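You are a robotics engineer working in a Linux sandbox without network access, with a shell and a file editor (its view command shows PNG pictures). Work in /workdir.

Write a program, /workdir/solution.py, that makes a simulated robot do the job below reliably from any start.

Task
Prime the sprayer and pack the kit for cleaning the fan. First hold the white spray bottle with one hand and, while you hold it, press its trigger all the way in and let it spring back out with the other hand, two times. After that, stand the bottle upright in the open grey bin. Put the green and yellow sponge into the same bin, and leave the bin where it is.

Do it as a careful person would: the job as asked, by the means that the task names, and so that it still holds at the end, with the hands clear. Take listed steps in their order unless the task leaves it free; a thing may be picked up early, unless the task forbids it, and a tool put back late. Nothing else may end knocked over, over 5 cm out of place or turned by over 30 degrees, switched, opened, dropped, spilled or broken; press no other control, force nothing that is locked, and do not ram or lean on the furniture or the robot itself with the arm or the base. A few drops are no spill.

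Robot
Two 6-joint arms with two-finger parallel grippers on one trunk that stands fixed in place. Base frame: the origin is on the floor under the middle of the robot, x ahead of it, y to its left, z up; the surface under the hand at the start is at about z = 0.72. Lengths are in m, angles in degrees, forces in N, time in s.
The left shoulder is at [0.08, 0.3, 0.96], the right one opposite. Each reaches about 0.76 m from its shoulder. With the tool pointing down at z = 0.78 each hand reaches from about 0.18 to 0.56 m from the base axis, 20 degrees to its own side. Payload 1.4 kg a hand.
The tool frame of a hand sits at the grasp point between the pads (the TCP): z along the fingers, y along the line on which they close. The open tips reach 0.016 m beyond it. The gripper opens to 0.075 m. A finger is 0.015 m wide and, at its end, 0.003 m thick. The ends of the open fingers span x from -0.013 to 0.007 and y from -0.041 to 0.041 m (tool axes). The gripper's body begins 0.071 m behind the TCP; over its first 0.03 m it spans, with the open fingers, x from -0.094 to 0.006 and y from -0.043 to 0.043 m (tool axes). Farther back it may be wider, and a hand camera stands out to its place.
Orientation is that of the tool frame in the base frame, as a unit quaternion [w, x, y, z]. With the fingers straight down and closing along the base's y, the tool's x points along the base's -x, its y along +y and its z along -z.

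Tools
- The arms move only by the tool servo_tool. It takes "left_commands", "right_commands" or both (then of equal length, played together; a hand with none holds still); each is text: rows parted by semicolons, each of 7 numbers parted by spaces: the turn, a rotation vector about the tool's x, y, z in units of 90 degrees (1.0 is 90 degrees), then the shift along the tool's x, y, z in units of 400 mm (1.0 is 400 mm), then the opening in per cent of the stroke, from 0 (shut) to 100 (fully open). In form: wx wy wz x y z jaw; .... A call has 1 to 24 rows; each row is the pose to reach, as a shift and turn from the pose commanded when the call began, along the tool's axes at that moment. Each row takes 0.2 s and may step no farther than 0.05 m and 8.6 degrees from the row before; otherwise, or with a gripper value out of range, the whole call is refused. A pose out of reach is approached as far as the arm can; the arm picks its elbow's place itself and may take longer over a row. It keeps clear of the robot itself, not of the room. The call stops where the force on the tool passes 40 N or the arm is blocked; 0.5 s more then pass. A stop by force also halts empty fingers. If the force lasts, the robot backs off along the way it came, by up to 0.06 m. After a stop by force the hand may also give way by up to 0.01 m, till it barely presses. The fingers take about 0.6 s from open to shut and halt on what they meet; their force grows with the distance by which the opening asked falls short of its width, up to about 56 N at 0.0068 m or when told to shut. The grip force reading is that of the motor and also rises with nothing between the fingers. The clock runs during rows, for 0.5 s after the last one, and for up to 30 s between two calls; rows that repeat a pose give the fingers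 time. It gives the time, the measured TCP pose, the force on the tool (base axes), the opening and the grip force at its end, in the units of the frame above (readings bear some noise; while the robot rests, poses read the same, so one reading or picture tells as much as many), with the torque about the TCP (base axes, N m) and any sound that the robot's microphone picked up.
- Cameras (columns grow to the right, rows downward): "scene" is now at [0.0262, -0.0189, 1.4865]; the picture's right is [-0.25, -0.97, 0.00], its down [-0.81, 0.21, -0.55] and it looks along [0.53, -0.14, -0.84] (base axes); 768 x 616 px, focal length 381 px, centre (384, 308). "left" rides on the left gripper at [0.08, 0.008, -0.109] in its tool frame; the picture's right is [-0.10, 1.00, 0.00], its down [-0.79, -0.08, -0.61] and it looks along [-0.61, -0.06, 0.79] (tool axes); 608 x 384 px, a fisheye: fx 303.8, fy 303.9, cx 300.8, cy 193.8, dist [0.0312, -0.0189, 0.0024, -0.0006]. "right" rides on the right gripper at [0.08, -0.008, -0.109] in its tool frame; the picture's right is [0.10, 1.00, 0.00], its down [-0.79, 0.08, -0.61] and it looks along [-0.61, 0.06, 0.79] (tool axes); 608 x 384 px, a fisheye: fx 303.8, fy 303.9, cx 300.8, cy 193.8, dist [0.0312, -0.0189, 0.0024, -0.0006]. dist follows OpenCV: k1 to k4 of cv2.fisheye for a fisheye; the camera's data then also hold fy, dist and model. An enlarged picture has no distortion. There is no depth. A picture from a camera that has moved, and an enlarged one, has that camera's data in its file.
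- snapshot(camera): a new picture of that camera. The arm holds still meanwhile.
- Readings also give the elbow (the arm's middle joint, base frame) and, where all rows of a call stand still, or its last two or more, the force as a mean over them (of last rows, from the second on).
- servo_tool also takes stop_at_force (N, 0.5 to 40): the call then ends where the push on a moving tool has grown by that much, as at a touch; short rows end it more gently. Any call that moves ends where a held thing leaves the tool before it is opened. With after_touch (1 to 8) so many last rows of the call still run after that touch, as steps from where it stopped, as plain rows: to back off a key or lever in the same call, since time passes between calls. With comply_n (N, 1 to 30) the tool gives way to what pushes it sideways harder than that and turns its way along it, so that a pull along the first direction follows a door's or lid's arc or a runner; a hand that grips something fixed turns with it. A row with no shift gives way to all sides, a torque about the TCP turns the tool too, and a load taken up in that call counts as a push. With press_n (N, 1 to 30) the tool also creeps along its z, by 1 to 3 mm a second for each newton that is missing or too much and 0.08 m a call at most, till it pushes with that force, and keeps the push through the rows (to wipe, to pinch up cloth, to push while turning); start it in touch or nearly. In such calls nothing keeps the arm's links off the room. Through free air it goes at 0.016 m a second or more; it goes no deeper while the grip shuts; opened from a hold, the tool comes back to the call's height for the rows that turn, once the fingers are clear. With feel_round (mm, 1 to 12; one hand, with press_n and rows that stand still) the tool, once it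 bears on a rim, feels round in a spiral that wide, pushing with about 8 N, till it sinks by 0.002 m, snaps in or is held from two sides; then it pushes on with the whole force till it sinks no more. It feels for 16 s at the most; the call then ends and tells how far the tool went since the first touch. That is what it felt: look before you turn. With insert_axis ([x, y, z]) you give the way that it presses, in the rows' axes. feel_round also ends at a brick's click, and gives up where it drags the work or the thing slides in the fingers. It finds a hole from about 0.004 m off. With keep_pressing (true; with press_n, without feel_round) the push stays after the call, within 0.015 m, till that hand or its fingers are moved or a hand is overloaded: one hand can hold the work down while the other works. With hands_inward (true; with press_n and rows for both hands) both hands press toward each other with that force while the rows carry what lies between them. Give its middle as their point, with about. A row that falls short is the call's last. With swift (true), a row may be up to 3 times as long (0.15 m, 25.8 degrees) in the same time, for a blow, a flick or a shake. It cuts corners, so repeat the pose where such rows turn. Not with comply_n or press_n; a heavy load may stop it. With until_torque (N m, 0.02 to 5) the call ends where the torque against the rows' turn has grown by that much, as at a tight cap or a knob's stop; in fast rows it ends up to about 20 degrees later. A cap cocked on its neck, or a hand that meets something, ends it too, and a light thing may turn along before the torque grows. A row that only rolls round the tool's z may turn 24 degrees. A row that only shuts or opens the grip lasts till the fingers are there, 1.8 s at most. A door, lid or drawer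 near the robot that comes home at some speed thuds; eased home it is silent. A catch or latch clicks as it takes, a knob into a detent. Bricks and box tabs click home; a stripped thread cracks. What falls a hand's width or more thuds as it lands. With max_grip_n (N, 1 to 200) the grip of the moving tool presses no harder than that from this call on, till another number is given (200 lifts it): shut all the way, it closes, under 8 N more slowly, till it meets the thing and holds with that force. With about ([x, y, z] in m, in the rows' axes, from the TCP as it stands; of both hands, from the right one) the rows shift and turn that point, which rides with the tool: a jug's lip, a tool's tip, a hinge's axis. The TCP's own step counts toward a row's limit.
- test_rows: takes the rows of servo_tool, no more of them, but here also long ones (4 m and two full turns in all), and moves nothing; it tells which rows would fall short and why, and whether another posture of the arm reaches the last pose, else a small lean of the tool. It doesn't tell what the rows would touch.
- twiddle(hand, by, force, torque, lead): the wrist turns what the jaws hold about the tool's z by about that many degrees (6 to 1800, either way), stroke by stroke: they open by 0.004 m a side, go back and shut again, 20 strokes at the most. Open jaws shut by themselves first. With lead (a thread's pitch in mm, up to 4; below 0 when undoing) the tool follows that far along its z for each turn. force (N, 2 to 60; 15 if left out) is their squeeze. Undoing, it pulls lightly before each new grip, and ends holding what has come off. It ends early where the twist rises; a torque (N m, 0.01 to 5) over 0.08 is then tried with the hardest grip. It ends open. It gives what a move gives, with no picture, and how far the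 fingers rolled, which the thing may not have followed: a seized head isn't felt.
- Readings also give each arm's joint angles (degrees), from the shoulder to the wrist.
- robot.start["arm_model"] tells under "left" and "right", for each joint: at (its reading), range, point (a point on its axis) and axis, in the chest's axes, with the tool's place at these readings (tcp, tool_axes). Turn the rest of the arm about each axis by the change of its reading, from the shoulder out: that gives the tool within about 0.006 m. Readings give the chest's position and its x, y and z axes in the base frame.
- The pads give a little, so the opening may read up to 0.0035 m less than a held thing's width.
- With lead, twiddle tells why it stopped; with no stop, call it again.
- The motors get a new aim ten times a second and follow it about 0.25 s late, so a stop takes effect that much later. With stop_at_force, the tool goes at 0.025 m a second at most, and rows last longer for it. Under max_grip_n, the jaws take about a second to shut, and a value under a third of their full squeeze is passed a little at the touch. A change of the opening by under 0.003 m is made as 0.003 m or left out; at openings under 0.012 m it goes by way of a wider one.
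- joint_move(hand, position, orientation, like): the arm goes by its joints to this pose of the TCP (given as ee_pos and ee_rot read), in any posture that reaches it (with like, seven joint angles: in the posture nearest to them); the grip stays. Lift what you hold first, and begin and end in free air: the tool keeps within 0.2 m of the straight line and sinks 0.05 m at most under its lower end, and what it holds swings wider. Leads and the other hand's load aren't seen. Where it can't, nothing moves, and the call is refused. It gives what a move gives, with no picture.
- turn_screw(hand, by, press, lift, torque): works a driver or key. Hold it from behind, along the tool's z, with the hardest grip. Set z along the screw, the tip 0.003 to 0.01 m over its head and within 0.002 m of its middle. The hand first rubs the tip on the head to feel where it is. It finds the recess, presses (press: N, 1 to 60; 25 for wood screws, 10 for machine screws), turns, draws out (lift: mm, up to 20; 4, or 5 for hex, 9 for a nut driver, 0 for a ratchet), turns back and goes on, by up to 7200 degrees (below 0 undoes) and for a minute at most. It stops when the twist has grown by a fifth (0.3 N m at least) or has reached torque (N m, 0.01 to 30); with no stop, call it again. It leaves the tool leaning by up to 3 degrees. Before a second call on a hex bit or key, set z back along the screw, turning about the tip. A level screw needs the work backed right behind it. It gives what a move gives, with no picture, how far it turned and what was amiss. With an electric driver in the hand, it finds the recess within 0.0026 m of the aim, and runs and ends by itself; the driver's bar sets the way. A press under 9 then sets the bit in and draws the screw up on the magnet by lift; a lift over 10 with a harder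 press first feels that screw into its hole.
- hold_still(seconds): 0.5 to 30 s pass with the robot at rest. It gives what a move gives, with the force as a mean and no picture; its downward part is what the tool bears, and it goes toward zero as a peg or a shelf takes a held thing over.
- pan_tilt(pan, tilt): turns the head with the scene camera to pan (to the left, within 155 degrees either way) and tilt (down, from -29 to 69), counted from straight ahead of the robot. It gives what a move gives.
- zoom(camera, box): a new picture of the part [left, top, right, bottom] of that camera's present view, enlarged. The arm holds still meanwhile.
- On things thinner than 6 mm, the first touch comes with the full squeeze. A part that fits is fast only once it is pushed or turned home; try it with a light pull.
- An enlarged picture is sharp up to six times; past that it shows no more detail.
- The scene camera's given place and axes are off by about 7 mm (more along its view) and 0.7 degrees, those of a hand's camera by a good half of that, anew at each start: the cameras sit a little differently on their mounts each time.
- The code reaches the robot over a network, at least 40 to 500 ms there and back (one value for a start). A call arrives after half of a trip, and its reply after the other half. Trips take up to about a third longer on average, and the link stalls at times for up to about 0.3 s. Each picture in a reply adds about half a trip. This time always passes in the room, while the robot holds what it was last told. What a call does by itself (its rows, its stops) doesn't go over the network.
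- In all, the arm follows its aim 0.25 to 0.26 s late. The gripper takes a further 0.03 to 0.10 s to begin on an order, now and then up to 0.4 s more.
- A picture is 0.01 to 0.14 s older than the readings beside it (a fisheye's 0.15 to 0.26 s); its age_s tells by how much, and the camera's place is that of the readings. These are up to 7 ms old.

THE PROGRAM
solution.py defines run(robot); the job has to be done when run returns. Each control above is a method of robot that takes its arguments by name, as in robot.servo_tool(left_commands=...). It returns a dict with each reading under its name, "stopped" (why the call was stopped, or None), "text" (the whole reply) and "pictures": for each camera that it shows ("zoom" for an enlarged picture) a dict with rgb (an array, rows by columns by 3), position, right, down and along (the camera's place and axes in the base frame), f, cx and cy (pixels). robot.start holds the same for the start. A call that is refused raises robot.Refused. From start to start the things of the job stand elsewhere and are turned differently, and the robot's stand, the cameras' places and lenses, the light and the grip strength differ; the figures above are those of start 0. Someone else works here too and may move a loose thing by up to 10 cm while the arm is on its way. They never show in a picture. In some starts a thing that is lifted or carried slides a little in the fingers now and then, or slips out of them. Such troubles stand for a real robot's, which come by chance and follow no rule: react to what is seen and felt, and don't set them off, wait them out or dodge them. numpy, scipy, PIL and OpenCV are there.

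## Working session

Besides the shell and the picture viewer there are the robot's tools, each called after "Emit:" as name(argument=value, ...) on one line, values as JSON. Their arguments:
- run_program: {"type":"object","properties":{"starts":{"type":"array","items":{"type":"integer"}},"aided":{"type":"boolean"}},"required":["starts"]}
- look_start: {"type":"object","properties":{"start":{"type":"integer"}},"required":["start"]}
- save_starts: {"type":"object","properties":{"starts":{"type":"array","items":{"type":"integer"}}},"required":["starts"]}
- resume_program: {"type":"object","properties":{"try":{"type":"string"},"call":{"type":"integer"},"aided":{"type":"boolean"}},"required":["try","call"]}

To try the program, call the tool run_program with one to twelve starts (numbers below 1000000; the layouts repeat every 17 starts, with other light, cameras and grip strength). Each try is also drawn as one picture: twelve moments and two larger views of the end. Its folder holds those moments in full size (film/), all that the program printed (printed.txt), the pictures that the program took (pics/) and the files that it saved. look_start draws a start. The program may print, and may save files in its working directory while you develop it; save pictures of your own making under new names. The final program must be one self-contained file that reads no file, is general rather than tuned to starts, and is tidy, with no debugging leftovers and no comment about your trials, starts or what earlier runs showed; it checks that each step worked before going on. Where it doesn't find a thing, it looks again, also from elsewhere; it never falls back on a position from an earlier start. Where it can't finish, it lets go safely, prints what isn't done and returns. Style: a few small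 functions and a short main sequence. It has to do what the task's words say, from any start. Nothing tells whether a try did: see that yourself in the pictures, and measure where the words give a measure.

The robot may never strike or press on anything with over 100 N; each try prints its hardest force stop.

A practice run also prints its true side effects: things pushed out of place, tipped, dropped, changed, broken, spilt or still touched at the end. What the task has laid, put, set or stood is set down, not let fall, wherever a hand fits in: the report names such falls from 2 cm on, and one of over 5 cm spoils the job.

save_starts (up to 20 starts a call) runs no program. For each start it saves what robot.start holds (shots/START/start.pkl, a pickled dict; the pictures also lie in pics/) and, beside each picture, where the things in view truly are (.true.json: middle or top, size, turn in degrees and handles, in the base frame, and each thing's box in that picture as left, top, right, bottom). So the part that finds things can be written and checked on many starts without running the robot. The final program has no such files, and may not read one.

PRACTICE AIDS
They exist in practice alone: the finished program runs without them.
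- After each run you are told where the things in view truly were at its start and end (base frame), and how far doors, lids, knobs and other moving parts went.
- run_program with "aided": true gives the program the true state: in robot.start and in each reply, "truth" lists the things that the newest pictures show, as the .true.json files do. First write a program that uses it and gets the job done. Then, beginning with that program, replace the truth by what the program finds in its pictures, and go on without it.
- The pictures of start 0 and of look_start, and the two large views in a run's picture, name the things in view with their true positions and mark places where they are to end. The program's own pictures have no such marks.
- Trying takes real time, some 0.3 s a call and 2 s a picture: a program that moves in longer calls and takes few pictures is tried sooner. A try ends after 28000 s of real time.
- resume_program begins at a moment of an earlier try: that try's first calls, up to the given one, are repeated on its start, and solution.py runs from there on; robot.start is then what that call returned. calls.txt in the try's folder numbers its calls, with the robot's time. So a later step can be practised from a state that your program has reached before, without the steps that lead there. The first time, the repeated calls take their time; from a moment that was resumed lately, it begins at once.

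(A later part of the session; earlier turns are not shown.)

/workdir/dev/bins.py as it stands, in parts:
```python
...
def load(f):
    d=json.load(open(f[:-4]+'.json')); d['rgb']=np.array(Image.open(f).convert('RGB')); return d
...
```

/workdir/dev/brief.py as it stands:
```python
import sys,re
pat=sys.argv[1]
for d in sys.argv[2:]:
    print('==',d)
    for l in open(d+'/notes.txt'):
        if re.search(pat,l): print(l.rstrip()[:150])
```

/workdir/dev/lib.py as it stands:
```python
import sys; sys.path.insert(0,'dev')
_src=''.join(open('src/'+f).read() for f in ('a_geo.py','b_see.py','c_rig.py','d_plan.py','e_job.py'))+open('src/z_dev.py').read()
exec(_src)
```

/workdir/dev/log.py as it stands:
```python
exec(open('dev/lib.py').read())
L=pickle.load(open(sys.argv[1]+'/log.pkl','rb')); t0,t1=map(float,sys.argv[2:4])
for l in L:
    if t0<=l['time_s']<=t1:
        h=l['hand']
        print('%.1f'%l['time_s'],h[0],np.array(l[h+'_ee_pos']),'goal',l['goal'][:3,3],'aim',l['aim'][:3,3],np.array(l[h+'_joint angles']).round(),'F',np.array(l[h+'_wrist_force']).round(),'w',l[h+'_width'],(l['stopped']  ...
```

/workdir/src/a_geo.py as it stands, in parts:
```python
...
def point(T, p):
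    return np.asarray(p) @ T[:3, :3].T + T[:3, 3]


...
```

View /workdir/runs/028_start25/film.png

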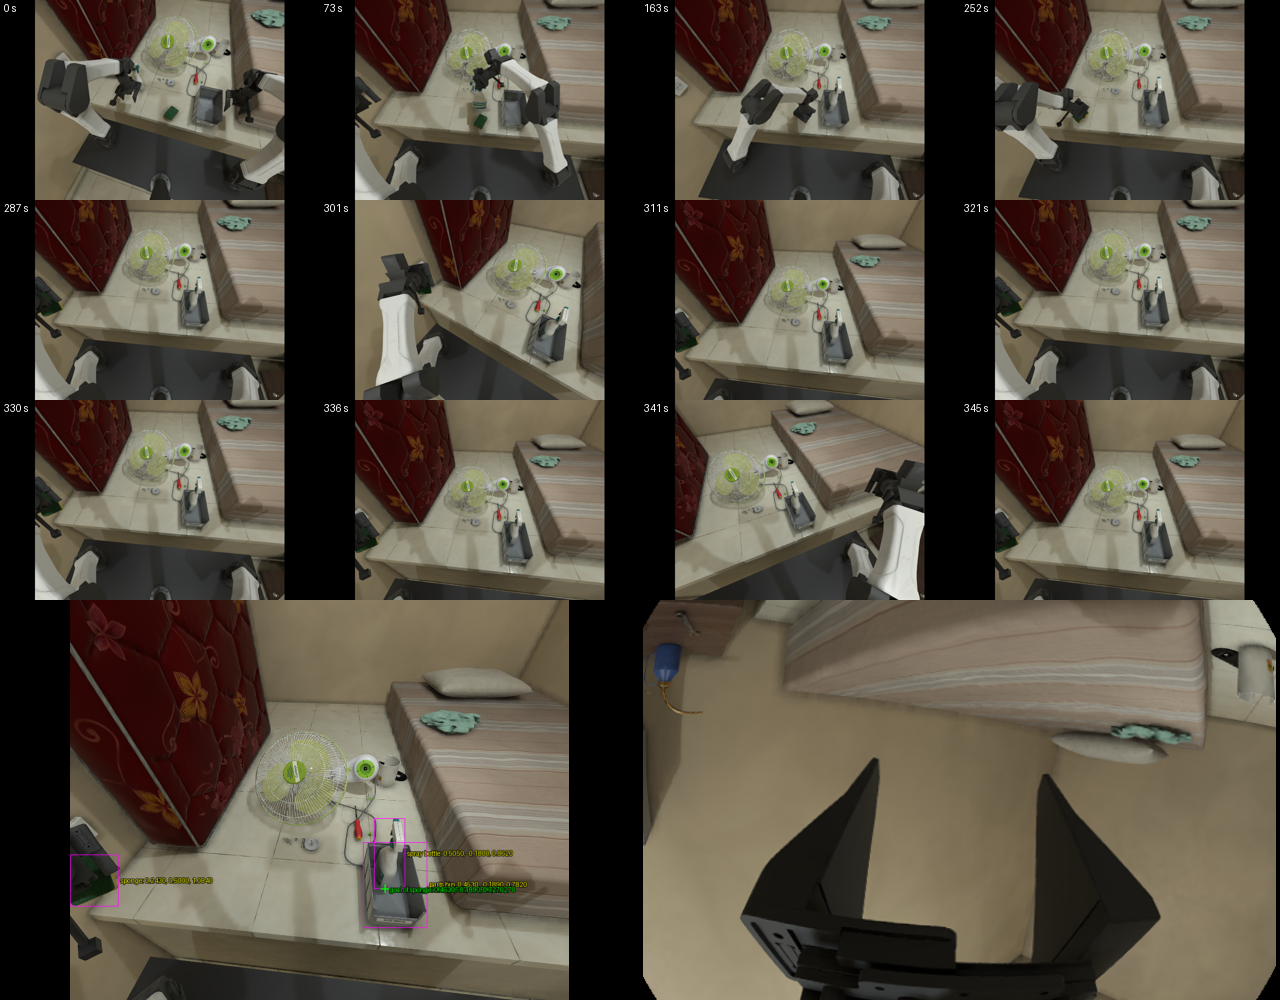

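```bash
cd /workdir; awk '$1>224 && $1<290' runs/028_start25/notes.txt | cut -c1-170 | head -20; python dev/log.py runs/028_start25 165 176 | cut -c1-200;  python dev/log.py runs/028_start25 210 224 | cut -c1-200; python dev/log.py runs/028_start25 250 275 | cut -c1-200; grep -n "" runs/028_start25/calls.txt | sed -n '125,175p' | cut -c1-110; ls runs/028_start25/pics | wc -l; cat dev/mont.py
```

```text
224.4 locate bottle [ 0.502 -0.193] -1 0.74 vs truth [  2. -13.  -7.] -1
224.4 locate sponge [0.366 0.446] 66 0.96 vs truth [-2. -5.  0.] -0
224.4 locate bin [ 0.452 -0.197] 1 0.80 vs truth [-1. -8.  0.] -0
224.4 final grip sponge inf pitch 53
224.4 relay sponge left pitch 65 twist 0 [0.367 0.227] -90
236.9 sight left sponge [-6.  3. -6.] [ 1.9  2.8 -0.6] 0.98 vs truth [-7. -2. -6.] -1
238.7 sight left sponge [ 1.  1. -1.] [1.9 2.6 0.1] 0.98 vs truth [-6. -1. -7.] -1
243.0 close left [0.362 0.45  0.737] err [0. 0. 1.] lead 4 w 0.075 0.1
246.0 shut left [0.366 0.452 0.738] err [3. 2. 2.] lead 3 w 0.0552 4.5
246.0       truth sponge [0.366, 0.452, 0.736] 0.752 tilt None yaw -115 trig -0.0
255.5 carried left [0.364 0.232 0.764] err [2. 1. 3.] lead 3 w 0.0549 3.9
255.5       truth sponge [0.364, 0.235, 0.76] 0.779 tilt None yaw 91 trig -0.0
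258.9 down left [0.366 0.232 0.738] err [3. 1. 6.] lead 7 w 0.0552 3.8
258.9       truth sponge [0.365, 0.235, 0.737] 0.755 tilt None yaw 91 trig -0.0
260.5 open left [0.364 0.232 0.738] err [ 1.  1. -0.] lead 2 w 0.075 0.0
260.5       truth sponge [0.366, 0.235, 0.736] 0.752 tilt None yaw 90 trig -0.0
269.9 locate bottle [ 0.502 -0.193] -1 0.74 vs truth [  3. -13.  -7.] -1
269.9 locate bin [ 0.451 -0.197] 1 0.80 vs truth [-2. -8.  0.] -0
269.9 locate bottle [ 0.502 -0.193] -1 0.74 vs truth [  3. -13.  -7.] -1
269.9 locate bin [ 0.451 -0.197] 1 0.80 vs truth [-2. -8.  0.] -0
165.2 l [0.402 0.04  0.774] goal [0.399 0.042 0.768] aim [0.399 0.042 0.768] [ 41.  45.   0.  90.  45.  85. -94.] F [-1.  1.  2.] w 0.0583  []
168.6 l [0.401 0.04  0.745] goal [0.399 0.042 0.739] aim [0.399 0.042 0.739] [ 41.  48.   0.  91.  40.  85. -94.] F [-0.  0.  1.] w 0.0583  []
170.2 l [0.399 0.042 0.745] goal [0.399 0.042 0.745] aim [0.399 0.042 0.745] [ 41.  49.   0.  90.  41.  85. -94.] F [ 0. -0.  0.] w 0.075  []
210.5 l [0.4   0.037 0.77 ] goal [0.398 0.039 0.767] aim [0.398 0.039 0.767] [34. 47.  0. 87. 44. 95. 79.] F [ 2. -2.  1.] w 0.0583  []
213.9 l [0.401 0.036 0.745] goal [0.398 0.039 0.738] aim [0.398 0.039 0.738] [34. 50.  0. 88. 40. 95. 79.] F [ 0. -0.  1.] w 0.0583  []
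215.5 l [0.397 0.039 0.744] goal [0.398 0.039 0.745] aim [0.398 0.039 0.745] [34. 50.  0. 88. 41. 95. 79.] F [-1. -0. -0.] w 0.075  []
221.1 l [0.344 0.11  1.129] goal [0.24 0.48 1.1 ] aim [0.344 0.11  1.131] [30. -8.  0. 85. 63. 93. 45.] F [ 3. -4.  5.] w 0.075  []
251.7 l [0.361 0.308 0.775] goal [0.363 0.231 0.761] aim [0.363 0.307 0.776] [ -5.  17.   0. 139.   5.  74. -38.] F [-2.  0. -2.] w 0.0549  []
255.5 l [0.364 0.232 0.764] goal [0.363 0.231 0.761] aim [0.363 0.231 0.761] [  7.  26.   0. 127.  23.  65. -82.] F [-4.  1.  2.] w 0.0549  []
258.9 l [0.366 0.232 0.738] goal [0.363 0.231 0.732] aim [0.363 0.231 0.732] [  7.  31.   0. 128.  18.  65. -82.] F [-1.  1.  4.] w 0.0552  []
260.5 l [0.364 0.232 0.738] goal [0.363 0.231 0.738] aim [0.363 0.231 0.738] [  7.  31.   0. 128.  18.  65. -82.] F [ 1.  1. -1.] w 0.075  []
266.1 l [0.343 0.296 1.105] goal [0.24 0.48 1.1 ] aim [0.343 0.297 1.106] [ -2. -19.   0.  97.  68.  72. -65.] F [-0. -1. -1.] w 0.075  []
269.9 l [0.239 0.479 1.099] goal [0.24 0.48 1.1 ] aim [0.24 0.48 1.1 ] [-45. -43.   0. 122.  42.  90.  -0.] F [ 3. -2.  3.] w 0.075  []
125:125 224.8 s zoom
126:126 225.1 s zoom
127:127 225.6 s zoom
128:128 236.9 s servo_tool
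129:129 237.0 s snapshot
130:130 238.7 s servo_tool
131:131 238.8 s snapshot
132:132 240.3 s servo_tool
133:133 241.4 s servo_tool
134:134 243.0 s servo_tool
135:135 246.0 s servo_tool
136:136 246.1 s snapshot
137:137 251.7 s servo_tool
138:138 255.5 s servo_tool
139:139 255.6 s snapshot
140:140 258.9 s servo_tool
141:141 259.0 s snapshot
142:142 260.5 s servo_tool
143:143 260.6 s snapshot
144:144 266.1 s servo_tool
145:145 269.9 s servo_tool
146:146 270.0 s snapshot
147:147 270.3 s zoom
148:148 270.9 s zoom
149:149 271.1 s snapshot
150:150 271.4 s zoom
151:151 271.8 s zoom
152:152 273.3 s pan_tilt
153:153 273.4 s snapshot
154:154 275.3 s pan_tilt
155:155 275.4 s snapshot
156:156 276.9 s pan_tilt
157:157 277.1 s snapshot
158:158 278.5 s pan_tilt
159:159 278.6 s snapshot
160:160 278.9 s zoom
161:161 279.3 s zoom
162:162 279.5 s snapshot
163:163 279.8 s zoom
164:164 280.3 s zoom
165:165 281.8 s pan_tilt
166:166 281.9 s snapshot
167:167 283.8 s pan_tilt
168:168 283.9 s snapshot
169:169 285.4 s pan_tilt
170:170 285.6 s snapshot
171:171 286.9 s pan_tilt
172:172 287.1 s snapshot
173:173 287.3 s zoom
174:174 287.8 s zoom
175:175 288.0 s snapshot
298
import sys
from PIL import Image
def mont(files, out, cols=2, scale=1.0, flip=False):
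    ims=[Image.open(f).convert('RGB') for f in files]
    ims=[i.resize((int(i.width*scale),int(i.height*scale)),Image.LANCZOS) for i in ims]
    w=max(i.width for i in ims); h=max(i.height for i in ims)
    im=Image.new('RGB',(w*cols,h*((len(ims)+cols-1)//cols)))
    for j,i in enumerate(ims): im.paste(i,((j%cols)*w,(j//cols)*h))
    im.save(out)
if __name__=='__main__':
    mont(sys.argv[4:], sys.argv[1], int(sys.argv[2]), float(sys.argv[3]))
```

```bash
cd /workdir; ls runs/028_start25/pics | grep png | sed -n '55,100p' | tr '\n' ' '
```

```text
139_left.png 141_left.png 143_left.png 145_left.png 149_scene.png 150_zoom.png 151_zoom.png 152_zoom.png 155_left.png 157_left.png 162_left.png 166_left.png 168_left.png 170_left.png 174_scene.png 175_zoom.png 176_zoom.png 177_scene.png 178_zoom.png 179_zoom.png 181_scene.png 183_scene.png 185_scene.png 187_scene.png 188_zoom.png 189_zoom.png 190_scene.png 191_zoom.png 192_zoom.png 194_scene.png 196_scene.png 198_scene.png 200_scene.png 201_zoom.png 202_zoom.png 203_scene.png 204_zoom.png 205_zoom.png 207_scene.png 209_scene.png 211_scene.png 213_scene.png 214_zoom.png 215_zoom.png 216_scene.png 217_zoom.png 
```

```bash
cd /workdir; P=runs/028_start25/pics; python dev/mont.py /tmp/m.png 3 0.75 $P/139_left.png $P/143_left.png $P/145_left.png $P/157_left.png $P/166_left.png $P/170_left.png
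```

```text
(no output)
```

View /tmp/m.png

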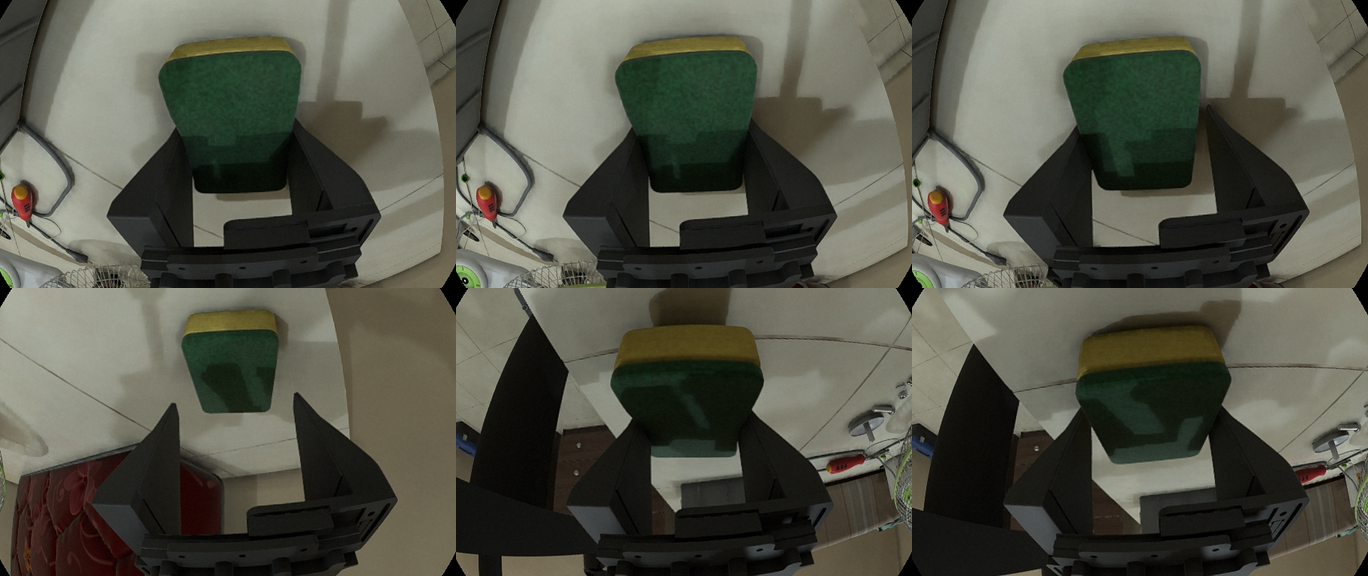

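```bash
cd /workdir; python - <<'E'
from PIL import Image
P='runs/028_start25/pics/'
a=Image.open(P+'183_scene.png'); print(a.size)
a.crop((60,100,300,340)).resize((720,720),Image.LANCZOS).point(lambda v:int(255*(v/255)**0.6)).save('/tmp/a.png')
a=Image.open(P+'185_scene.png')
a.crop((0,280,200,480)).resize((720,720),Image.LANCZOS).point(lambda v:int(255*(v/255)**0.6)).save('/tmp/b.png')
E
python dev/mont.py /tmp/m.png 2 1 /tmp/a.png /tmp/b.png
```

```text
(768, 616)
```

View /tmp/m.png

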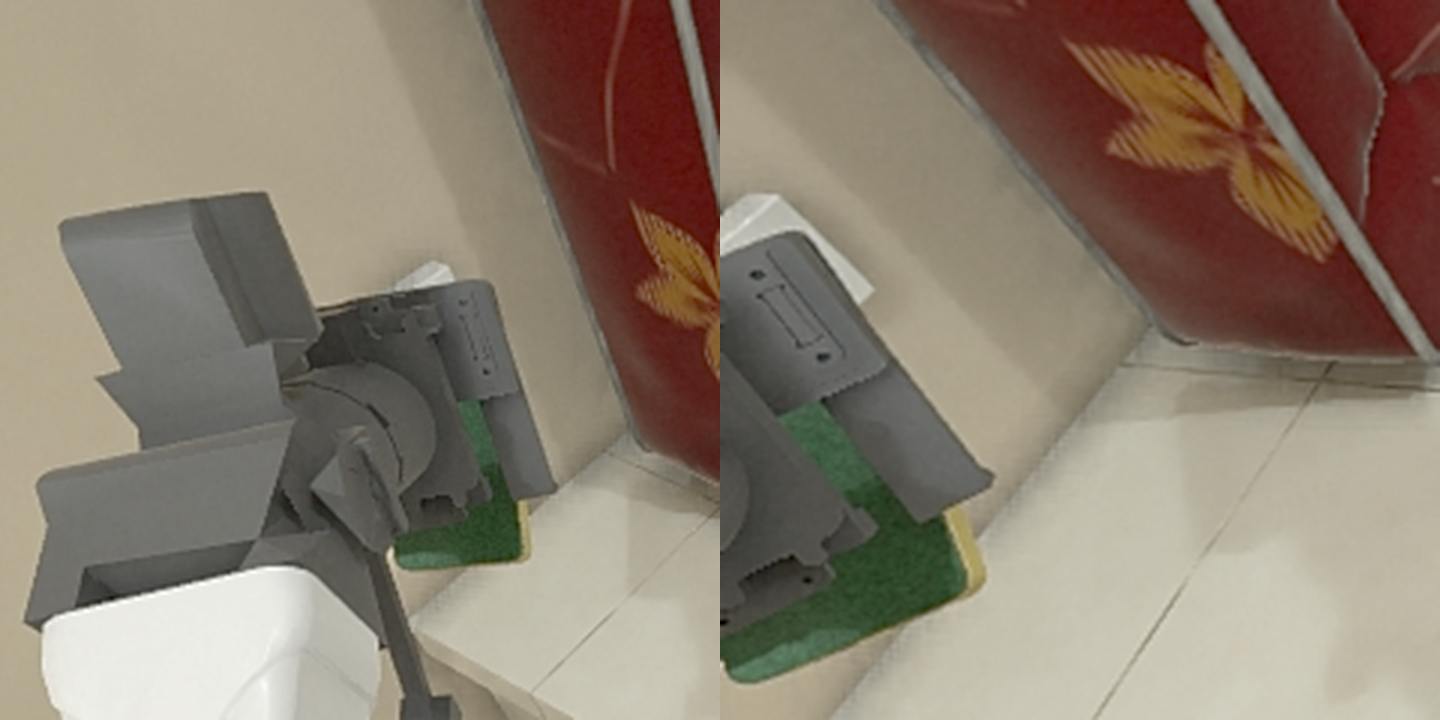

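```bash
cd /workdir; cat > solution.py <<'E'
import numpy as np
def rows(ps, jaw): return '; '.join('0 0 0 %.5f %.5f %.5f %d' % (*(np.array(p)/0.4), jaw) for p in ps)
def show(robot, tag, s):
    r = robot.snapshot(camera='left')
    robot.zoom(camera='left', box=[130, 0, 490, 300])
    t = [t for t in r['truth'] if t['name'] == 'sponge']
    print(tag, s['left_ee_pos'], s['left_width'], s['left_grasp_force'], t and (t[0]['centre'], t[0].get('top_z'), np.round(t[0].get('corners'), 3).tolist()))
def run(robot):
    s = robot.hold_still(seconds=0.5); show(robot, 'down', s)
    s = robot.servo_tool(left_commands=rows([(0.0025, 0, -0.0054)] * 4, 100), max_grip_n=200); show(robot, 'open', s)
    for k in range(4):
        s = robot.servo_tool(left_commands=rows([(0, 0, -0.012)], 100)); show(robot, 'back', s)
E
```

```text
(no output)
```

Emit:
resume_program(try="runs/028_start25", call=141, aided=true)

```text
start 25: the program ran to its end; ended at 267 s after 18 calls; force stops 0; side effects: none; picture: runs/029_start25/film.png
truly, at the start (base frame, m): spray bottle middle [0.511, 0.343, 0.855], turned 68.0 degrees; spray bottle trigger middle [0.497, 0.309, 0.945], turned to -0.0 degrees (shut 0.0, open 20.0); parts bin middle [0.449, -0.19, 0.784], turned -90.0 degrees; sponge middle [0.352, 0.034, 0.736]; swing cord toggle middle [0.711, -0.15, 0.725], turned -98.0 degrees; pivot bolt middle [0.633, 0.139, 0.725], turned -93.0 degrees; pivot nut middle [0.65, 0.171, 0.723], turned -70.0 degrees; speed knob middle [0.626, 0.1, 0.737], turned -50.0 degrees; cross-head screwdriver middle [0.775, -0.094, 0.733], turned 93.0 degrees; mains cord middle [0.75, -0.129, 0.732]
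truly, at the end (base frame, m): spray bottle middle [0.505, -0.18, 0.862], turned -180.0 degrees; parts bin middle [0.453, -0.189, 0.782], turned -89.0 degrees; sponge middle [0.362, 0.237, 0.736]; plate screw middle [0.624, 0.19, 0.722], turned 133.0 degrees; plate screw middle [0.635, 0.209, 0.722], turned -32.0 degrees; plate screw middle [0.64, 0.197, 0.722], turned 88.0 degrees; plate screw middle [0.645, 0.214, 0.722], turned 67.0 degrees; plate screw middle [0.645, 0.205, 0.722], turned 75.0 degrees; plate screw middle [0.649, 0.226, 0.722], turned 18.0 degrees; pivot bolt middle [0.633, 0.139, 0.725], turned -93.0 degrees; pivot nut middle [0.65, 0.171, 0.723], turned -70.0 degrees; speed knob middle [0.626, 0.1, 0.737], turned -50.0 degrees
truly, parts that move: spray bottle trigger turns from 0 (shut) to 20 (open) degrees: -0 at the start, -0 to 20 on the way, -0 at the end; fan rotor turns from 0 (shut) to 360 (open) degrees: 0 at the start, 0 to 0 on the way, 0 at the end
down [0.366, 0.232, 0.7385] 0.0552 4.5 ([0.365, 0.235, 0.737], 0.755, [[0.397, 0.191, 0.726], [0.396, 0.28, 0.727], [0.334, 0.279, 0.748], [0.335, 0.191, 0.748]])
open [0.3643, 0.2354, 0.737] 0.075 0.0 ([0.366, 0.235, 0.736], 0.752, [[0.396, 0.19, 0.723], [0.396, 0.28, 0.723], [0.336, 0.28, 0.749], [0.336, 0.19, 0.749]])
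back [0.3593, 0.241, 0.7429] 0.075 0.0 ([0.363, 0.236, 0.737], 0.753, [[0.395, 0.193, 0.724], [0.391, 0.282, 0.724], [0.331, 0.28, 0.749], [0.335, 0.19, 0.749]])
back [0.3584, 0.2459, 0.7534] 0.075 0.1 ([0.363, 0.237, 0.736], 0.752, [[0.395, 0.194, 0.723], [0.39, 0.284, 0.723], [0.33, 0.28, 0.749], [0.335, 0.19, 0.737]])
back [0.3588, 0.2511, 0.7649] 0.075 0.0 ([0.362, 0.237, 0.736], 0.752, [[0.395, 0.194, 0.749], [0.389, 0.284, 0.723], [0.33, 0.28, 0.749], [0.336, 0.19, 0.737]])
back [0.3583, 0.2561, 0.7751] 0.075 0.0 ([0.362, 0.237, 0.736], 0.752, [[0.395, 0.194, 0.749], [0.389, 0.284, 0.723], [0.33, 0.28, 0.749], [0.336, 0.19, 0.737]])
```

```bash
cd /workdir; python dev/mont.py /tmp/m.png 3 0.7 runs/029_start25/pics/*zoom.png; python -c "
from PIL import Image
a=Image.open('/tmp/m.png'); a.point(lambda v:int(255*(v/255)**0.6)).save('/tmp/m.png'); print(a.size)"; ls runs/029_start25/pics | tail -30 | tr '\n' ' '
```

```text
(1275, 850)
169_left.json 169_left.png 171_left.json 171_left.png 172_zoom.json 172_zoom.png 174_left.json 174_left.png 175_zoom.json 175_zoom.png 177_left.json 177_left.png 178_zoom.json 178_zoom.png 180_left.json 180_left.png 181_zoom.json 181_zoom.png 184_left.json 184_left.png 185_zoom.json 185_zoom.png 187_left.json 187_left.png 188_zoom.json 188_zoom.png 
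```

View /tmp/m.png

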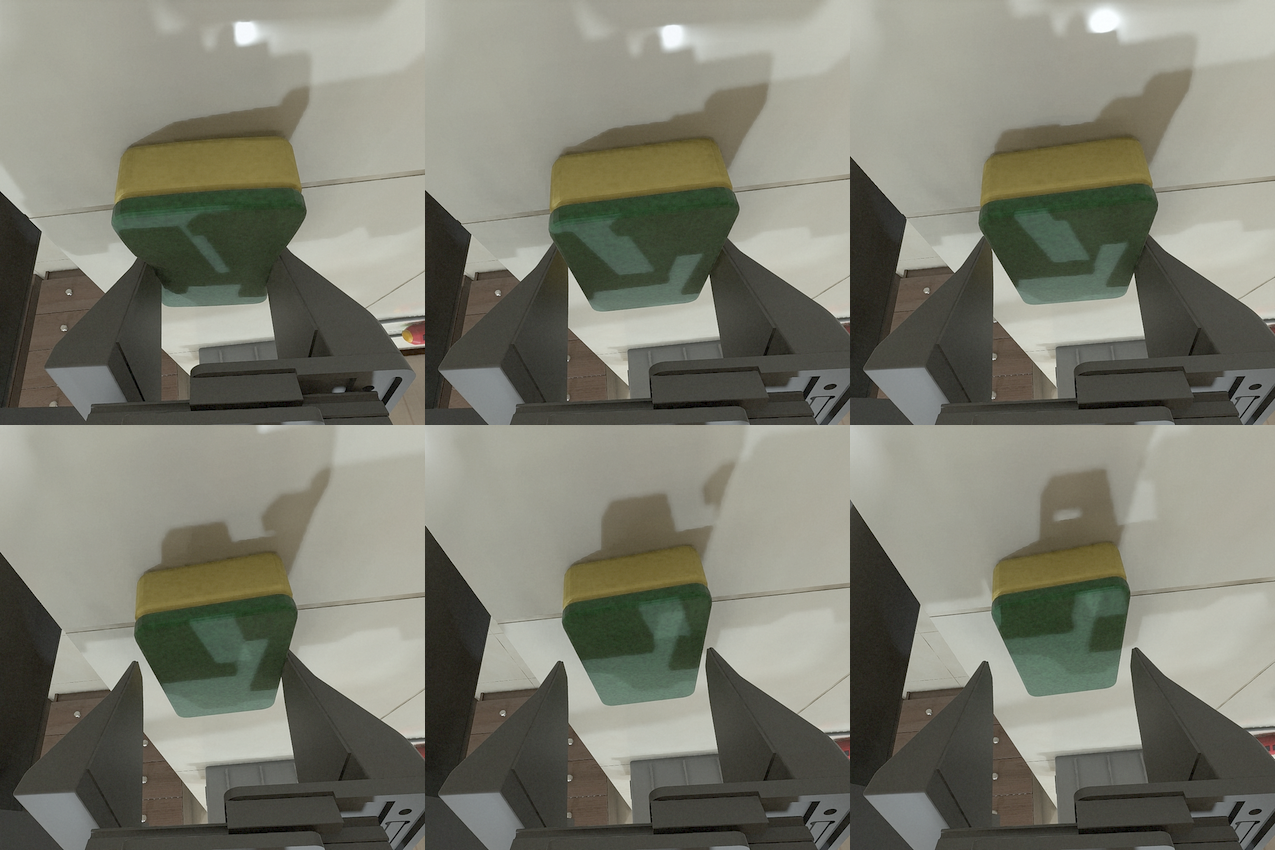

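```bash
cd /workdir; cat > solution.py <<'E'
import numpy as np
def rows(ps, jaw): return '; '.join('0 0 0 %.5f %.5f %.5f %d' % (*(np.array(p)/0.4), jaw) for p in ps)
def show(robot, tag, s):
    r = robot.snapshot(camera='left')
    robot.zoom(camera='left', box=[130, 0, 490, 300])
    t = [t for t in r['truth'] if t['name'] == 'sponge']
    print(tag, s['left_ee_pos'], s['left_width'], s['left_grasp_force'], t and (t[0]['centre'], t[0].get('top_z'), np.round(t[0].get('corners'), 3).tolist()))
def run(robot):
    s = robot.servo_tool(left_commands=rows([(0, 0, -0.1 / 6 * k) for k in range(1, 4)], 100)); show(robot, 'back', s)
    s = robot.hold_still(seconds=3); show(robot, 'wait', s)
    s = robot.servo_tool(left_commands=rows([(0, 0, 0)] * 5, 85)); show(robot, 'narrow', s)
    s = robot.servo_tool(left_commands=rows([(0, 0, 0)] * 5, 100)); show(robot, 'open', s)
E
```

```text
(no output)
```

Emit:
resume_program(try="runs/028_start25", call=143, aided=true)

```text
start 25: the program ran to its end; ended at 271 s after 12 calls; force stops 0; side effects: none; picture: runs/030_start25/film.png
truly, at the start (base frame, m): spray bottle middle [0.511, 0.343, 0.855], turned 68.0 degrees; spray bottle trigger middle [0.497, 0.309, 0.945], turned to -0.0 degrees (shut 0.0, open 20.0); parts bin middle [0.449, -0.19, 0.784], turned -90.0 degrees; sponge middle [0.352, 0.034, 0.736]; swing cord toggle middle [0.711, -0.15, 0.725], turned -98.0 degrees; pivot bolt middle [0.633, 0.139, 0.725], turned -93.0 degrees; pivot nut middle [0.65, 0.171, 0.723], turned -70.0 degrees; speed knob middle [0.626, 0.1, 0.737], turned -50.0 degrees; cross-head screwdriver middle [0.775, -0.094, 0.733], turned 93.0 degrees; mains cord middle [0.75, -0.129, 0.732]
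truly, at the end (base frame, m): spray bottle middle [0.505, -0.18, 0.862], turned -180.0 degrees; parts bin middle [0.453, -0.189, 0.782], turned -89.0 degrees; sponge middle [0.366, 0.244, 0.736]; plate screw middle [0.624, 0.19, 0.722], turned 133.0 degrees; plate screw middle [0.635, 0.209, 0.722], turned -32.0 degrees; plate screw middle [0.64, 0.197, 0.722], turned 88.0 degrees; plate screw middle [0.645, 0.214, 0.722], turned 67.0 degrees; plate screw middle [0.645, 0.205, 0.722], turned 75.0 degrees; plate screw middle [0.649, 0.226, 0.722], turned 18.0 degrees; pivot bolt middle [0.633, 0.139, 0.725], turned -93.0 degrees; pivot nut middle [0.65, 0.171, 0.723], turned -70.0 degrees; speed knob middle [0.626, 0.1, 0.737], turned -50.0 degrees
truly, parts that move: spray bottle trigger turns from 0 (shut) to 20 (open) degrees: -0 at the start, -0 to -0 on the way, -0 at the end
back [0.3583, 0.253, 0.7787] 0.075 0.1 ([0.367, 0.246, 0.748], 0.775, [[0.399, 0.201, 0.75], [0.399, 0.29, 0.738], [0.335, 0.291, 0.746], [0.335, 0.202, 0.757]])
wait [0.3585, 0.2531, 0.7788] 0.075 0.1 ([0.367, 0.246, 0.748], 0.776, [[0.4, 0.201, 0.75], [0.4, 0.29, 0.738], [0.335, 0.291, 0.746], [0.335, 0.202, 0.757]])
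narrow [0.3593, 0.2528, 0.7799] 0.0639 0.0 ([0.366, 0.244, 0.736], 0.752, [[0.396, 0.199, 0.723], [0.396, 0.288, 0.723], [0.336, 0.289, 0.737], [0.336, 0.199, 0.749]])
open [0.3587, 0.2527, 0.7798] 0.075 0.1 ([0.366, 0.244, 0.736], 0.752, [[0.396, 0.199, 0.723], [0.396, 0.288, 0.723], [0.336, 0.289, 0.737], [0.336, 0.199, 0.749]])
```

```bash
cd /workdir; python dev/mont.py /tmp/m.png 2 1 $(ls runs/030_start25/pics/*zoom.png | sed -n '1p;3p'); python -c "
from PIL import Image
a=Image.open('/tmp/m.png'); a.point(lambda v:int(255*(v/255)**0.6)).save('/tmp/m.png'); print(a.size)"
```

```text
(1216, 608)
```

View /tmp/m.png

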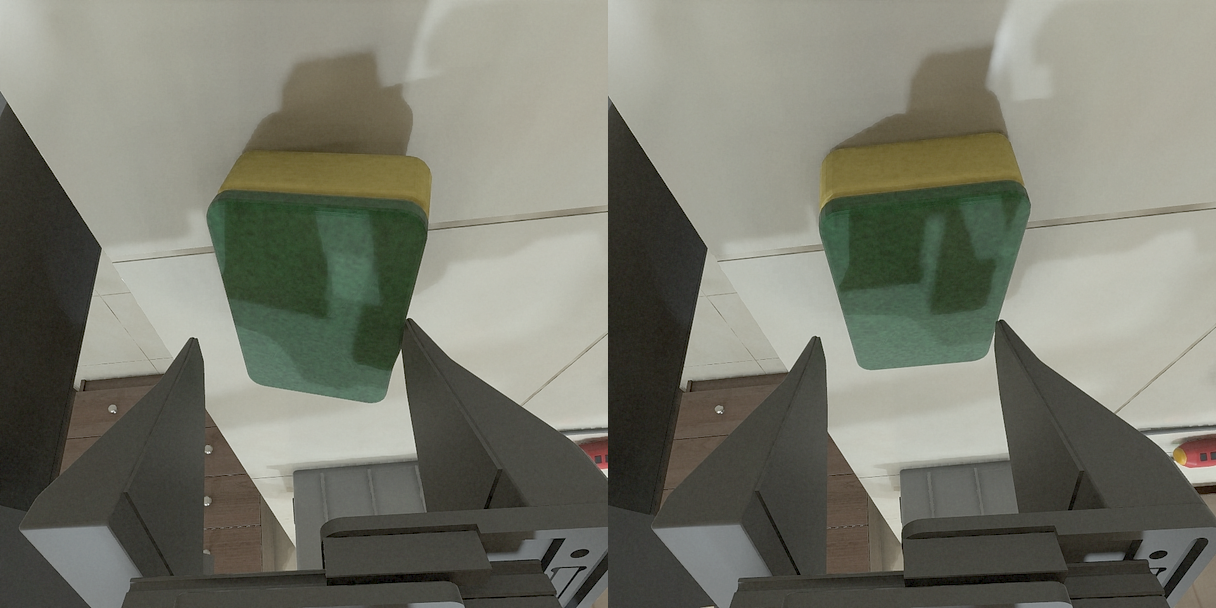

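```bash
cd /workdir; cat > dev/t21.py <<'E'
exec(open('/workdir/dev/lib.py').read())
import glob,re
num=lambda s:np.array([float(x) for x in re.findall(r'-?\d+\.?\d*',s)])
br=lambda l:[num(x) for x in re.findall(r'\[([^\]]*)\]',l)]
rows=[]
for d in sorted(glob.glob('/workdir/runs/0*/notes.txt')):
    if d[14:17]<sys.argv[1]: continue
    N=open(d).read().splitlines()
    # last sponge stow
    idx=[i for i,l in enumerate(N) if 'carried right' in l and i+1<len(N) and 'truth sponge' in N[i+1] and br(l)[0][2]>0.785]
    ib=[i for i,l in enumerate(N) if 'open right' in l and i+1<len(N) and 'truth bottle' in N[i+1]]
    if not idx or not ib: continue
    i=idx[-1]; ib=ib[-1]
    sg=[l for l in N[:i] if 'sight right sponge' in l][-2:]
    shift=br(sg[0])[0]+br(sg[1])[0]
    b=[l for l in N[:i] if 'locate bin' in l][-1]; be=br(b)[1]; binp=br(b)[0]
    e=(np.array(br(N[i+1])[0])-br(N[i])[0])*1000
    lb=[l for l in N[:i] if 'locate bottle' in l][-1]
    sb=(br(N[ib])[0][:2]-br(lb)[0])*1000
    sb0=(br(N[ib-2])[0][:2]-br(lb)[0])*1000
    dn=[k for k in range(i,len(N)) if 'down right' in N[k]][0]
    ideal=-(e[:2]+be[:2])
    bx=(br(lb)[0][0]-binp[0])*1000
    print(d[14:25],'ideal',ideal.round(),'pick',shift,'bottle',sb0.round(),'binerr',be[:2],'| bottle x %.0f'%bx,'down',br(N[dn])[1],'z %.3f'%br(N[dn+1])[0][2], re.findall(r'\] (\S+) tilt',N[dn+1])[0], 'rel',((br(N[dn+1])[0][:2]-binp)*1000+be[:2]).round())
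    rows.append(np.r_[ideal,shift[:2],sb0])
R=np.array(rows)
for n,p in (('pick',R[:,2:4]),('bottle',R[:,4:6]),('mean',(R[:,2:4]+R[:,4:6])/2),('none',0*R[:,:2])):
    r=p-R[:,:2]; print(n,r.mean(0).round(1),r.std(0).round(1),np.abs(r-r.mean(0)).max(0).round())
E
python dev/t21.py 021
```

```text
021_start0/ ideal [24. -6.] pick [18.  3. -2.] bottle [18. -1.] binerr [-19.   7.] | bottle x 41 down [2. 0. 5.] z 0.742 0.758 rel [-64.  15.]
021_start1/ ideal [-7. -4.] pick [ 4. -8. -5.] bottle [ -2. -11.] binerr [9. 3.] | bottle x 31 down [3. 0. 5.] z 0.751 0.785 rel [-49.  -1.]
021_start2/ ideal [-3. -3.] pick [ -5.  -9. -10.] bottle [-13.   0.] binerr [ 2. -3.] | bottle x 44 down [-1. -0.  1.] z 0.743 0.765 rel [-64.  -2.]
021_start3/ ideal [  5. -17.] pick [ 4. -8. -3.] bottle [11.  3.] binerr [-4. 17.] | bottle x 30 down [5. 0. 6.] z 0.745 0.765 rel [-55.  12.]
021_start4/ ideal [12.  5.] pick [ 5. 20.  9.] bottle [4. 8.] binerr [-8. -3.] | bottle x 49 down [3. 1. 4.] z 0.743 0.763 rel [-63.  20.]
021_start5/ ideal [-24.  -7.] pick [-13.  -3.  -9.] bottle [-6. 13.] binerr [23.  4.] | bottle x 26 down [3. 1. 4.] z 0.748 0.778 rel [-48.   9.]
022_start1/ ideal [-30.   0.] pick [ 4. -9. -5.] bottle [19. -5.] binerr [16.  1.] | bottle x 30 down [-5. -2. -4.] z 0.760 0.798 rel [-35. -10.]
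022_start10 ideal [ -4. -13.] pick [-10. -13.  -9.] bottle [-1. -7.] binerr [ 7. 10.] | bottle x 47 down [3. 1. 4.] z 0.742 0.76 rel [-62.   1.]
022_start2/ ideal [-12.  -1.] pick [ -5.  -8. -10.] bottle [-4. 10.] binerr [10. -6.] | bottle x 42 down [-1.  0.  2.] z 0.743 0.762 rel [-56.  -8.]
022_start5/ ideal [-25.  -6.] pick [ -9.  -6. -10.] bottle [10. 12.] binerr [27.  3.] | bottle x 32 down [4. 1. 3.] z 0.742 0.759 rel [-44.   2.]
022_start7/ ideal [-13.  -8.] pick [  3. -22. -19.] bottle [5. 6.] binerr [14.  3.] | bottle x 39 down [4. 3. 6.] z 0.747 0.776 rel [-45. -11.]
022_start8/ ideal [-19.  -4.] pick [ -4. -11. -16.] bottle [10.  7.] binerr [19. -1.] | bottle x 32 down [5. 2. 4.] z 0.741 0.758 rel [-44.  -3.]
022_start9/ ideal [-5. 17.] pick [-2. 32.  8.] bottle [ 7. 29.] binerr [-8. -9.] | bottle x 47 down [-3.  0.  0.] z 0.758 0.791 rel [-60.  15.]
025_start11 ideal [ 7. -5.] pick [12. -7. -7.] bottle [26. -4.] binerr [-5.  4.] | bottle x 42 down [4. 1. 3.] z 0.746 0.762 rel [-54.  -1.]
025_start12 ideal [ -4. -16.] pick [  0. -12.  -3.] bottle [12. -2.] binerr [ 1. 15.] | bottle x 44 down [ 1. -0.  1.] z 0.741 0.759 rel [-56.   4.]
025_start13 ideal [ 8. -6.] pick [4. 2. 1.] bottle [11.  6.] binerr [-2.  6.] | bottle x 44 down [3. 0. 3.] z 0.741 0.757 rel [-62.  10.]
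025_start14 ideal [ -5. -15.] pick [ -2. -24.  -4.] bottle [ 7. -2.] binerr [ 5. 12.] | bottle x 47 down [1. 0. 3.] z 0.746 0.764 rel [-55.  -8.]
025_start16 ideal [ 3. -0.] pick [  6.  -1. -11.] bottle [10. 12.] binerr [ 0. -2.] | bottle x 52 down [4. 0. 2.] z 0.741 0.758 rel [-49.   1.]
025_start6/ ideal [15. -6.] pick [15.  0.  1.] bottle [24. -2.] binerr [-12.   7.] | bottle x 41 down [2. 1. 3.] z 0.744 0.76 rel [-60.   8.]
027_start0/ ideal [21. -5.] pick [18.  3. -2.] bottle [25.  0.] binerr [-16.   5.] | bottle x 40 down [4. 1. 3.] z 0.740 0.756 rel [-60.  11.]
027_start15 ideal [13. 12.] pick [13. 12. -3.] bottle [10. 25.] binerr [-13. -11.] | bottle x 53 down [-1. -0.  2.] z 0.741 0.757 rel [-57.   2.]
027_start3/ ideal [  5. -15.] pick [ 5. -8. -3.] bottle [10.  4.] binerr [-3. 16.] | bottle x 41 down [ 1. -1.  3.] z 0.741 0.758 rel [-61.   8.]
027_start4/ ideal [10.  6.] pick [ 4. 20.  8.] bottle [14.  7.] binerr [-7. -3.] | bottle x 48 down [ 1. -0.  2.] z 0.742 0.759 rel [-64.  15.]
028_start17 ideal [ -3. -12.] pick [-1. -4. -1.] bottle [14. -6.] binerr [ 2. 12.] | bottle x 39 down [ 6. -1.  3.] z 0.741 0.758 rel [-53.   9.]
028_start18 ideal [  6. -16.] pick [  7. -15.  -5.] bottle [  8. -20.] binerr [-2. 15.] | bottle x 42 down [1. 0. 0.] z 0.743 0.762 rel [-62.   2.]
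028_start20 ideal [ -7. -12.] pick [-9. -7. -4.] bottle [-3. 10.] binerr [ 7. 12.] | bottle x 46 down [8. 0. 6.] z 0.744 0.762 rel [-58.   9.]
028_start21 ideal [3. 2.] pick [ 1. 18.  8.] bottle [11. -1.] binerr [0. 1.] | bottle x 41 down [2. 0. 4.] z 0.745 0.763 rel [-62.  17.]
028_start22 ideal [6. 4.] pick [  3.  -2. -10.] bottle [ 4. 25.] binerr [-3. -7.] | bottle x 44 down [1. 0. 5.] z 0.745 0.767 rel [-63.  -6.]
028_start23 ideal [5. 8.] pick [-1. 18.  0.] bottle [15. 11.] binerr [-3. -7.] | bottle x 31 down [2. 2. 4.] z 0.748 0.766 rel [-65.  13.]
028_start24 ideal [  9. -10.] pick [ 18. -19. -17.] bottle [14.  2.] binerr [-8.  4.] | bottle x 50 down [9. 4. 8.] z 0.752 0.786 rel [-43.  -4.]
028_start26 ideal [3. 4.] pick [-2. 15.  8.] bottle [ 9. 16.] binerr [-5.  5.] | bottle x 44 down [ 1. -1.  3.] z 0.741 0.758 rel [-64.  11.]
028_start27 ideal [-14.  -9.] pick [-12. -10. -10.] bottle [-2.  3.] binerr [16.  6.] | bottle x 44 down [6. 1. 5.] z 0.743 0.759 rel [-53.   2.]
028_start28 ideal [13.  6.] pick [ 9.  7. -6.] bottle [26. 10.] binerr [-8. -7.] | bottle x 36 down [6. 1. 2.] z 0.743 0.76 rel [-60.   5.]
pick [2.6 2.3] [8.5 7.9] [31. 16.]
bottle [9.4 8.8] [11.7  7.7] [40. 16.]
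mean [6.  5.5] [9.7 5.3] [36. 13.]
none [0.2 4. ] [12.7  8.4] [30. 21.]
```

```bash
cd /workdir; python dev/brief.py 'TROUBLE|STOP|RESYNC|relay' runs/027_* runs/028_start{17,18,20,21,22,23,24,26,27,28} | cut -c1-120; python dev/brief.py 'sight' runs/027_* runs/028_* | grep -v prime | python -c "
import sys,re
for l in sys.stdin:
    if l.startswith('=='): d=l.strip(); continue
    v=[float(x) for x in re.findall(r'-?\d+\.?\d*',re.findall(r'\[([^\]]*)\]',l)[0])]
    if sum(x*x for x in v)**.5>30: print(d,l.strip())
"
```

```text
== runs/027_start0
 10.1 relay bottle left pitch 35 twist 0 [0.457 0.041] 90
129.1 relay sponge left pitch 55 twist 0 [ 0.455 -0.109] 165
== runs/027_start15
 10.4 relay bottle left pitch 45 twist 0 [0.353 0.074] 180
== runs/027_start3
 10.1 relay bottle left pitch 30 twist 0 [0.467 0.076] 90
== runs/027_start4
 10.8 relay bottle left pitch 45 twist 24 [ 0.362 -0.07 ] -15
== runs/028_start17
 10.1 relay bottle left pitch 35 twist 0 [0.445 0.047] 90
126.0 relay sponge left pitch 55 twist 0 [ 0.473 -0.103] 180
== runs/028_start18
 10.2 relay bottle left pitch 45 twist 0 [0.433 0.048] -90
== runs/028_start20
 10.3 relay bottle left pitch 30 twist 12 [0.482 0.048] -150
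== runs/028_start21
 11.0 relay bottle left pitch 40 twist 24 [ 0.487 -0.014] -90
 39.8 STOP left stopped in row 10 (left hand): the held thing left the tool; the commanded pose is now the measured one
 39.8 TROUBLE stopped in row 10 (left hand): the held thing left the tool; the commanded pose is now the measured one
 48.7 relay bottle left pitch 45 twist 0 [ 0.457 -0.039] -90
== runs/028_start22
 10.1 relay bottle left pitch 45 twist 0 [0.484 0.157] -165
 56.7 STOP right stopped in row 11 (right hand): the held thing left the tool; the commanded pose is now the measured on
 56.7 TROUBLE stopped in row 11 (right hand): the held thing left the tool; the commanded pose is now the measured one
141.1 relay sponge left pitch 55 twist 0 [0.514 0.032] -150
== runs/028_start23
== runs/028_start24
 10.8 relay bottle left pitch 45 twist 0 [0.459 0.014] 180
129.6 relay sponge left pitch 55 twist 0 [0.518 0.115] 30
191.3 TROUBLE the right arm cannot go that way
229.8 TROUBLE the right arm cannot go that way
268.2 TROUBLE the right arm cannot go that way
== runs/028_start26
 11.3 relay bottle left pitch 45 twist 24 [0.363 0.141] -165
 36.5 STOP left stopped in row 14 (left hand): the held thing left the tool; the commanded pose is now the measured one
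 36.5 TROUBLE stopped in row 14 (left hand): the held thing left the tool; the commanded pose is now the measured one
 44.4 relay bottle left pitch 45 twist 0 [0.363 0.141] -165
168.3 relay sponge left pitch 85 twist 0 [0.423 0.066] 0
== runs/028_start27
 10.5 relay bottle left pitch 45 twist 0 [0.452 0.115] -150
110.5 relay sponge right pitch 55 twist 0 [0.513 0.015] 15
== runs/028_start28
 10.7 relay bottle left pitch 45 twist 0 [0.413 0.103] 15
== runs/027_start0 58.8 sight right bottle [24. 19.  4.] [-1.9 -1.4 -0.9] 0.88 vs truth [16. 21.  4.] 0
== runs/027_start4 60.4 sight right bottle [13. 26. 14.] [ 1.  -4.   5.5] 0.91 vs truth [12. 23. 14.] 5
== runs/028_start18 22.7 sight left bottle [ 15. -29. -15.] [-2.6  1.3 -1.1] 0.86 vs truth [  9. -20. -15.] -0
== runs/028_start19 22.3 sight left bottle [31. 11. -2.] [ 1.  -1.2  4.8] 0.88 vs truth [15.  6. -2.] 2
== runs/028_start21 102.7 sight right bottle [ 8. 29.  5.] [4.4 1.4 4.1] 0.92 vs truth [10. 28.  5.] 3
== runs/028_start23 43.7 sight left bottle [-29. -14.  20.] [ 1.2  2.9 -0.4] 0.82 vs truth [-21. -13.  23.] -1
== runs/028_start24 55.5 sight right bottle [ 25. -23. -14.] [ 1.3 -0.9 -2.9] 0.93 vs truth [ 18. -18. -14.] -3
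== runs/028_start24 181.0 sight right sponge [ 14. -22. -16.] [ 0.6  4.4 -3.4] 0.98 vs truth [  4. -17. -16.] -2
== runs/028_start24 219.5 sight right sponge [ 14. -23. -16.] [ 0.5  4.5 -3.4] 0.97 vs truth [  4. -17. -16.] -3
== runs/028_start24 258.0 sight right sponge [ 14. -22. -16.] [ 0.5  4.5 -3.3] 0.98 vs truth [  4. -17. -16.] -3
== runs/028_start24 296.6 sight right sponge [ 14. -22. -16.] [ 0.5  4.9 -3.4] 0.98 vs truth [  3. -17. -16.] -3
== runs/028_start25 60.5 sight right bottle [ 12.  14. -25.] [ 0.6 -0.9 -0.2] 0.89 vs truth [ 15.  11. -25.] 1
== runs/028_start26 114.4 sight left bottle [  3. -29. -13.] [ 1.5 -2.3  0.3] 0.89 vs truth [  7. -12.  -2.] -1
== runs/028_start28 60.4 sight right bottle [ 21.  25. -11.] [-0.  -0.7  2.4] 0.91 vs truth [ 15.  13. -11.] 1
== runs/028_start28 90.8 sight left bottle [ -0. -15.  28.] [-1.7  2.2 -1.1] 0.80 vs truth [ 8. -5. 14.] 1
```

```bash
cd /workdir; ls runs/028_start26 runs/028_start26/pics | head -30 | tr '\n' ' '; cat > dev/t22.py <<'E'
import pickle,glob,sys,numpy as np
for d in sorted(glob.glob('/workdir/runs/0*/log.pkl')):
    if d[14:17]<sys.argv[1]: continue
    L=pickle.load(open(d,'rb')); last={}
    for l in L:
        for t in l.get('truth') or []:
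            n=t['name']
            if n in ('spray bottle','sponge','parts bin'):
                c=np.array(t['centre'])
                w={'spray bottle':(0.018,0.03),'sponge':(0.025,0.066),'parts bin':(1,0)}[n]
                if n in last and np.linalg.norm((c-last[n][0])[:2])>0.015 and not last[n][2]:
                    print(d[14:25],n,last[n][1],last[n][0],'->',l['time_s'],c)
                last[n]=[c,l['time_s'],False]
        for n,w in {'spray bottle':(0.018,0.03),'sponge':(0.025,0.066)}.items():
            if n in last and any(w[0]<l[h+'_width']<w[1] for h in ('left','right')): last[n][2]=True
E
python dev/t22.py 020
```

```text
runs/028_start26: calls.txt film film.png fits.png log.pkl looks.pkl notes.txt pics printed.txt solution.py  runs/028_start26/pics: 000_left.json 000_left.png 000_right.json 000_right.png 000_scene.json 000_scene.png 003_left.json 003_left.png 006_right.json 006_right.png 008_scene.json 008_scene.png 009_zoom.json 009_zoom.png 010_zoom.json 010_zoom.png 011_zoom.json 020_start5/ spray bottle 208.1 [ 0.632 -0.206  0.859] -> 213.6 [ 0.649 -0.246  0.859]
020_start5/ parts bin 208.1 [ 0.6   -0.19   0.783] -> 213.6 [ 0.617 -0.254  0.783]
020_start5/ parts bin 218.7 [ 0.627 -0.264  0.782] -> 222.6 [ 0.637 -0.276  0.782]
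021_start1/ sponge 237.5 [ 0.489 -0.29   0.8  ] -> 243.0 [ 0.475 -0.299  0.772]
021_start5/ sponge 271.9 [ 0.544 -0.184  0.793] -> 277.4 [ 0.393 -0.39   1.153]
021_start5/ sponge 277.4 [ 0.393 -0.39   1.153] -> 279.1 [ 0.227 -0.477  1.111]
022_start1/ sponge 225.2 [ 0.524 -0.109  0.736] -> 226.8 [ 0.544 -0.112  0.753]
022_start1/ sponge 226.8 [ 0.544 -0.112  0.753] -> 232.1 [ 0.534 -0.124  0.753]
022_start9/ sponge 165.9 [0.428 0.062 0.736] -> 171.8 [0.429 0.046 0.736]
025_start15 sponge 171.3 [ 0.47  -0.042  0.736] -> 177.9 [ 0.483 -0.012  0.736]
025_start15 sponge 179.6 [ 0.483 -0.012  0.736] -> 181.4 [ 0.478 -0.041  0.737]
025_start15 sponge 313.5 [ 0.481 -0.041  0.739] -> 320.3 [ 0.48  -0.026  0.736]
025_start16 sponge 193.1 [0.377 0.014 0.736] -> 199.1 [0.372 0.03  0.736]
028_start21 spray bottle 215.2 [ 0.486 -0.215  0.861] -> 217.2 [ 0.488 -0.2    0.861]
028_start24 sponge 326.9 [ 0.491 -0.137  0.768] -> 332.5 [ 0.518 -0.114  0.741]
028_start25 sponge 170.2 [0.394 0.034 0.736] -> 176.1 [0.407 0.021 0.736]
028_start25 sponge 215.5 [0.398 0.033 0.736] -> 221.1 [0.352 0.088 1.113]
028_start25 sponge 221.1 [0.352 0.088 1.113] -> 224.4 [0.368 0.451 0.736]
028_start25 sponge 260.5 [0.366 0.235 0.736] -> 266.1 [0.355 0.296 1.091]
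028_start25 sponge 266.1 [0.355 0.296 1.091] -> 269.9 [0.244 0.498 1.086]
028_start26 spray bottle 36.5 [0.366 0.296 0.86 ] -> 38.0 [0.385 0.281 0.855]
```

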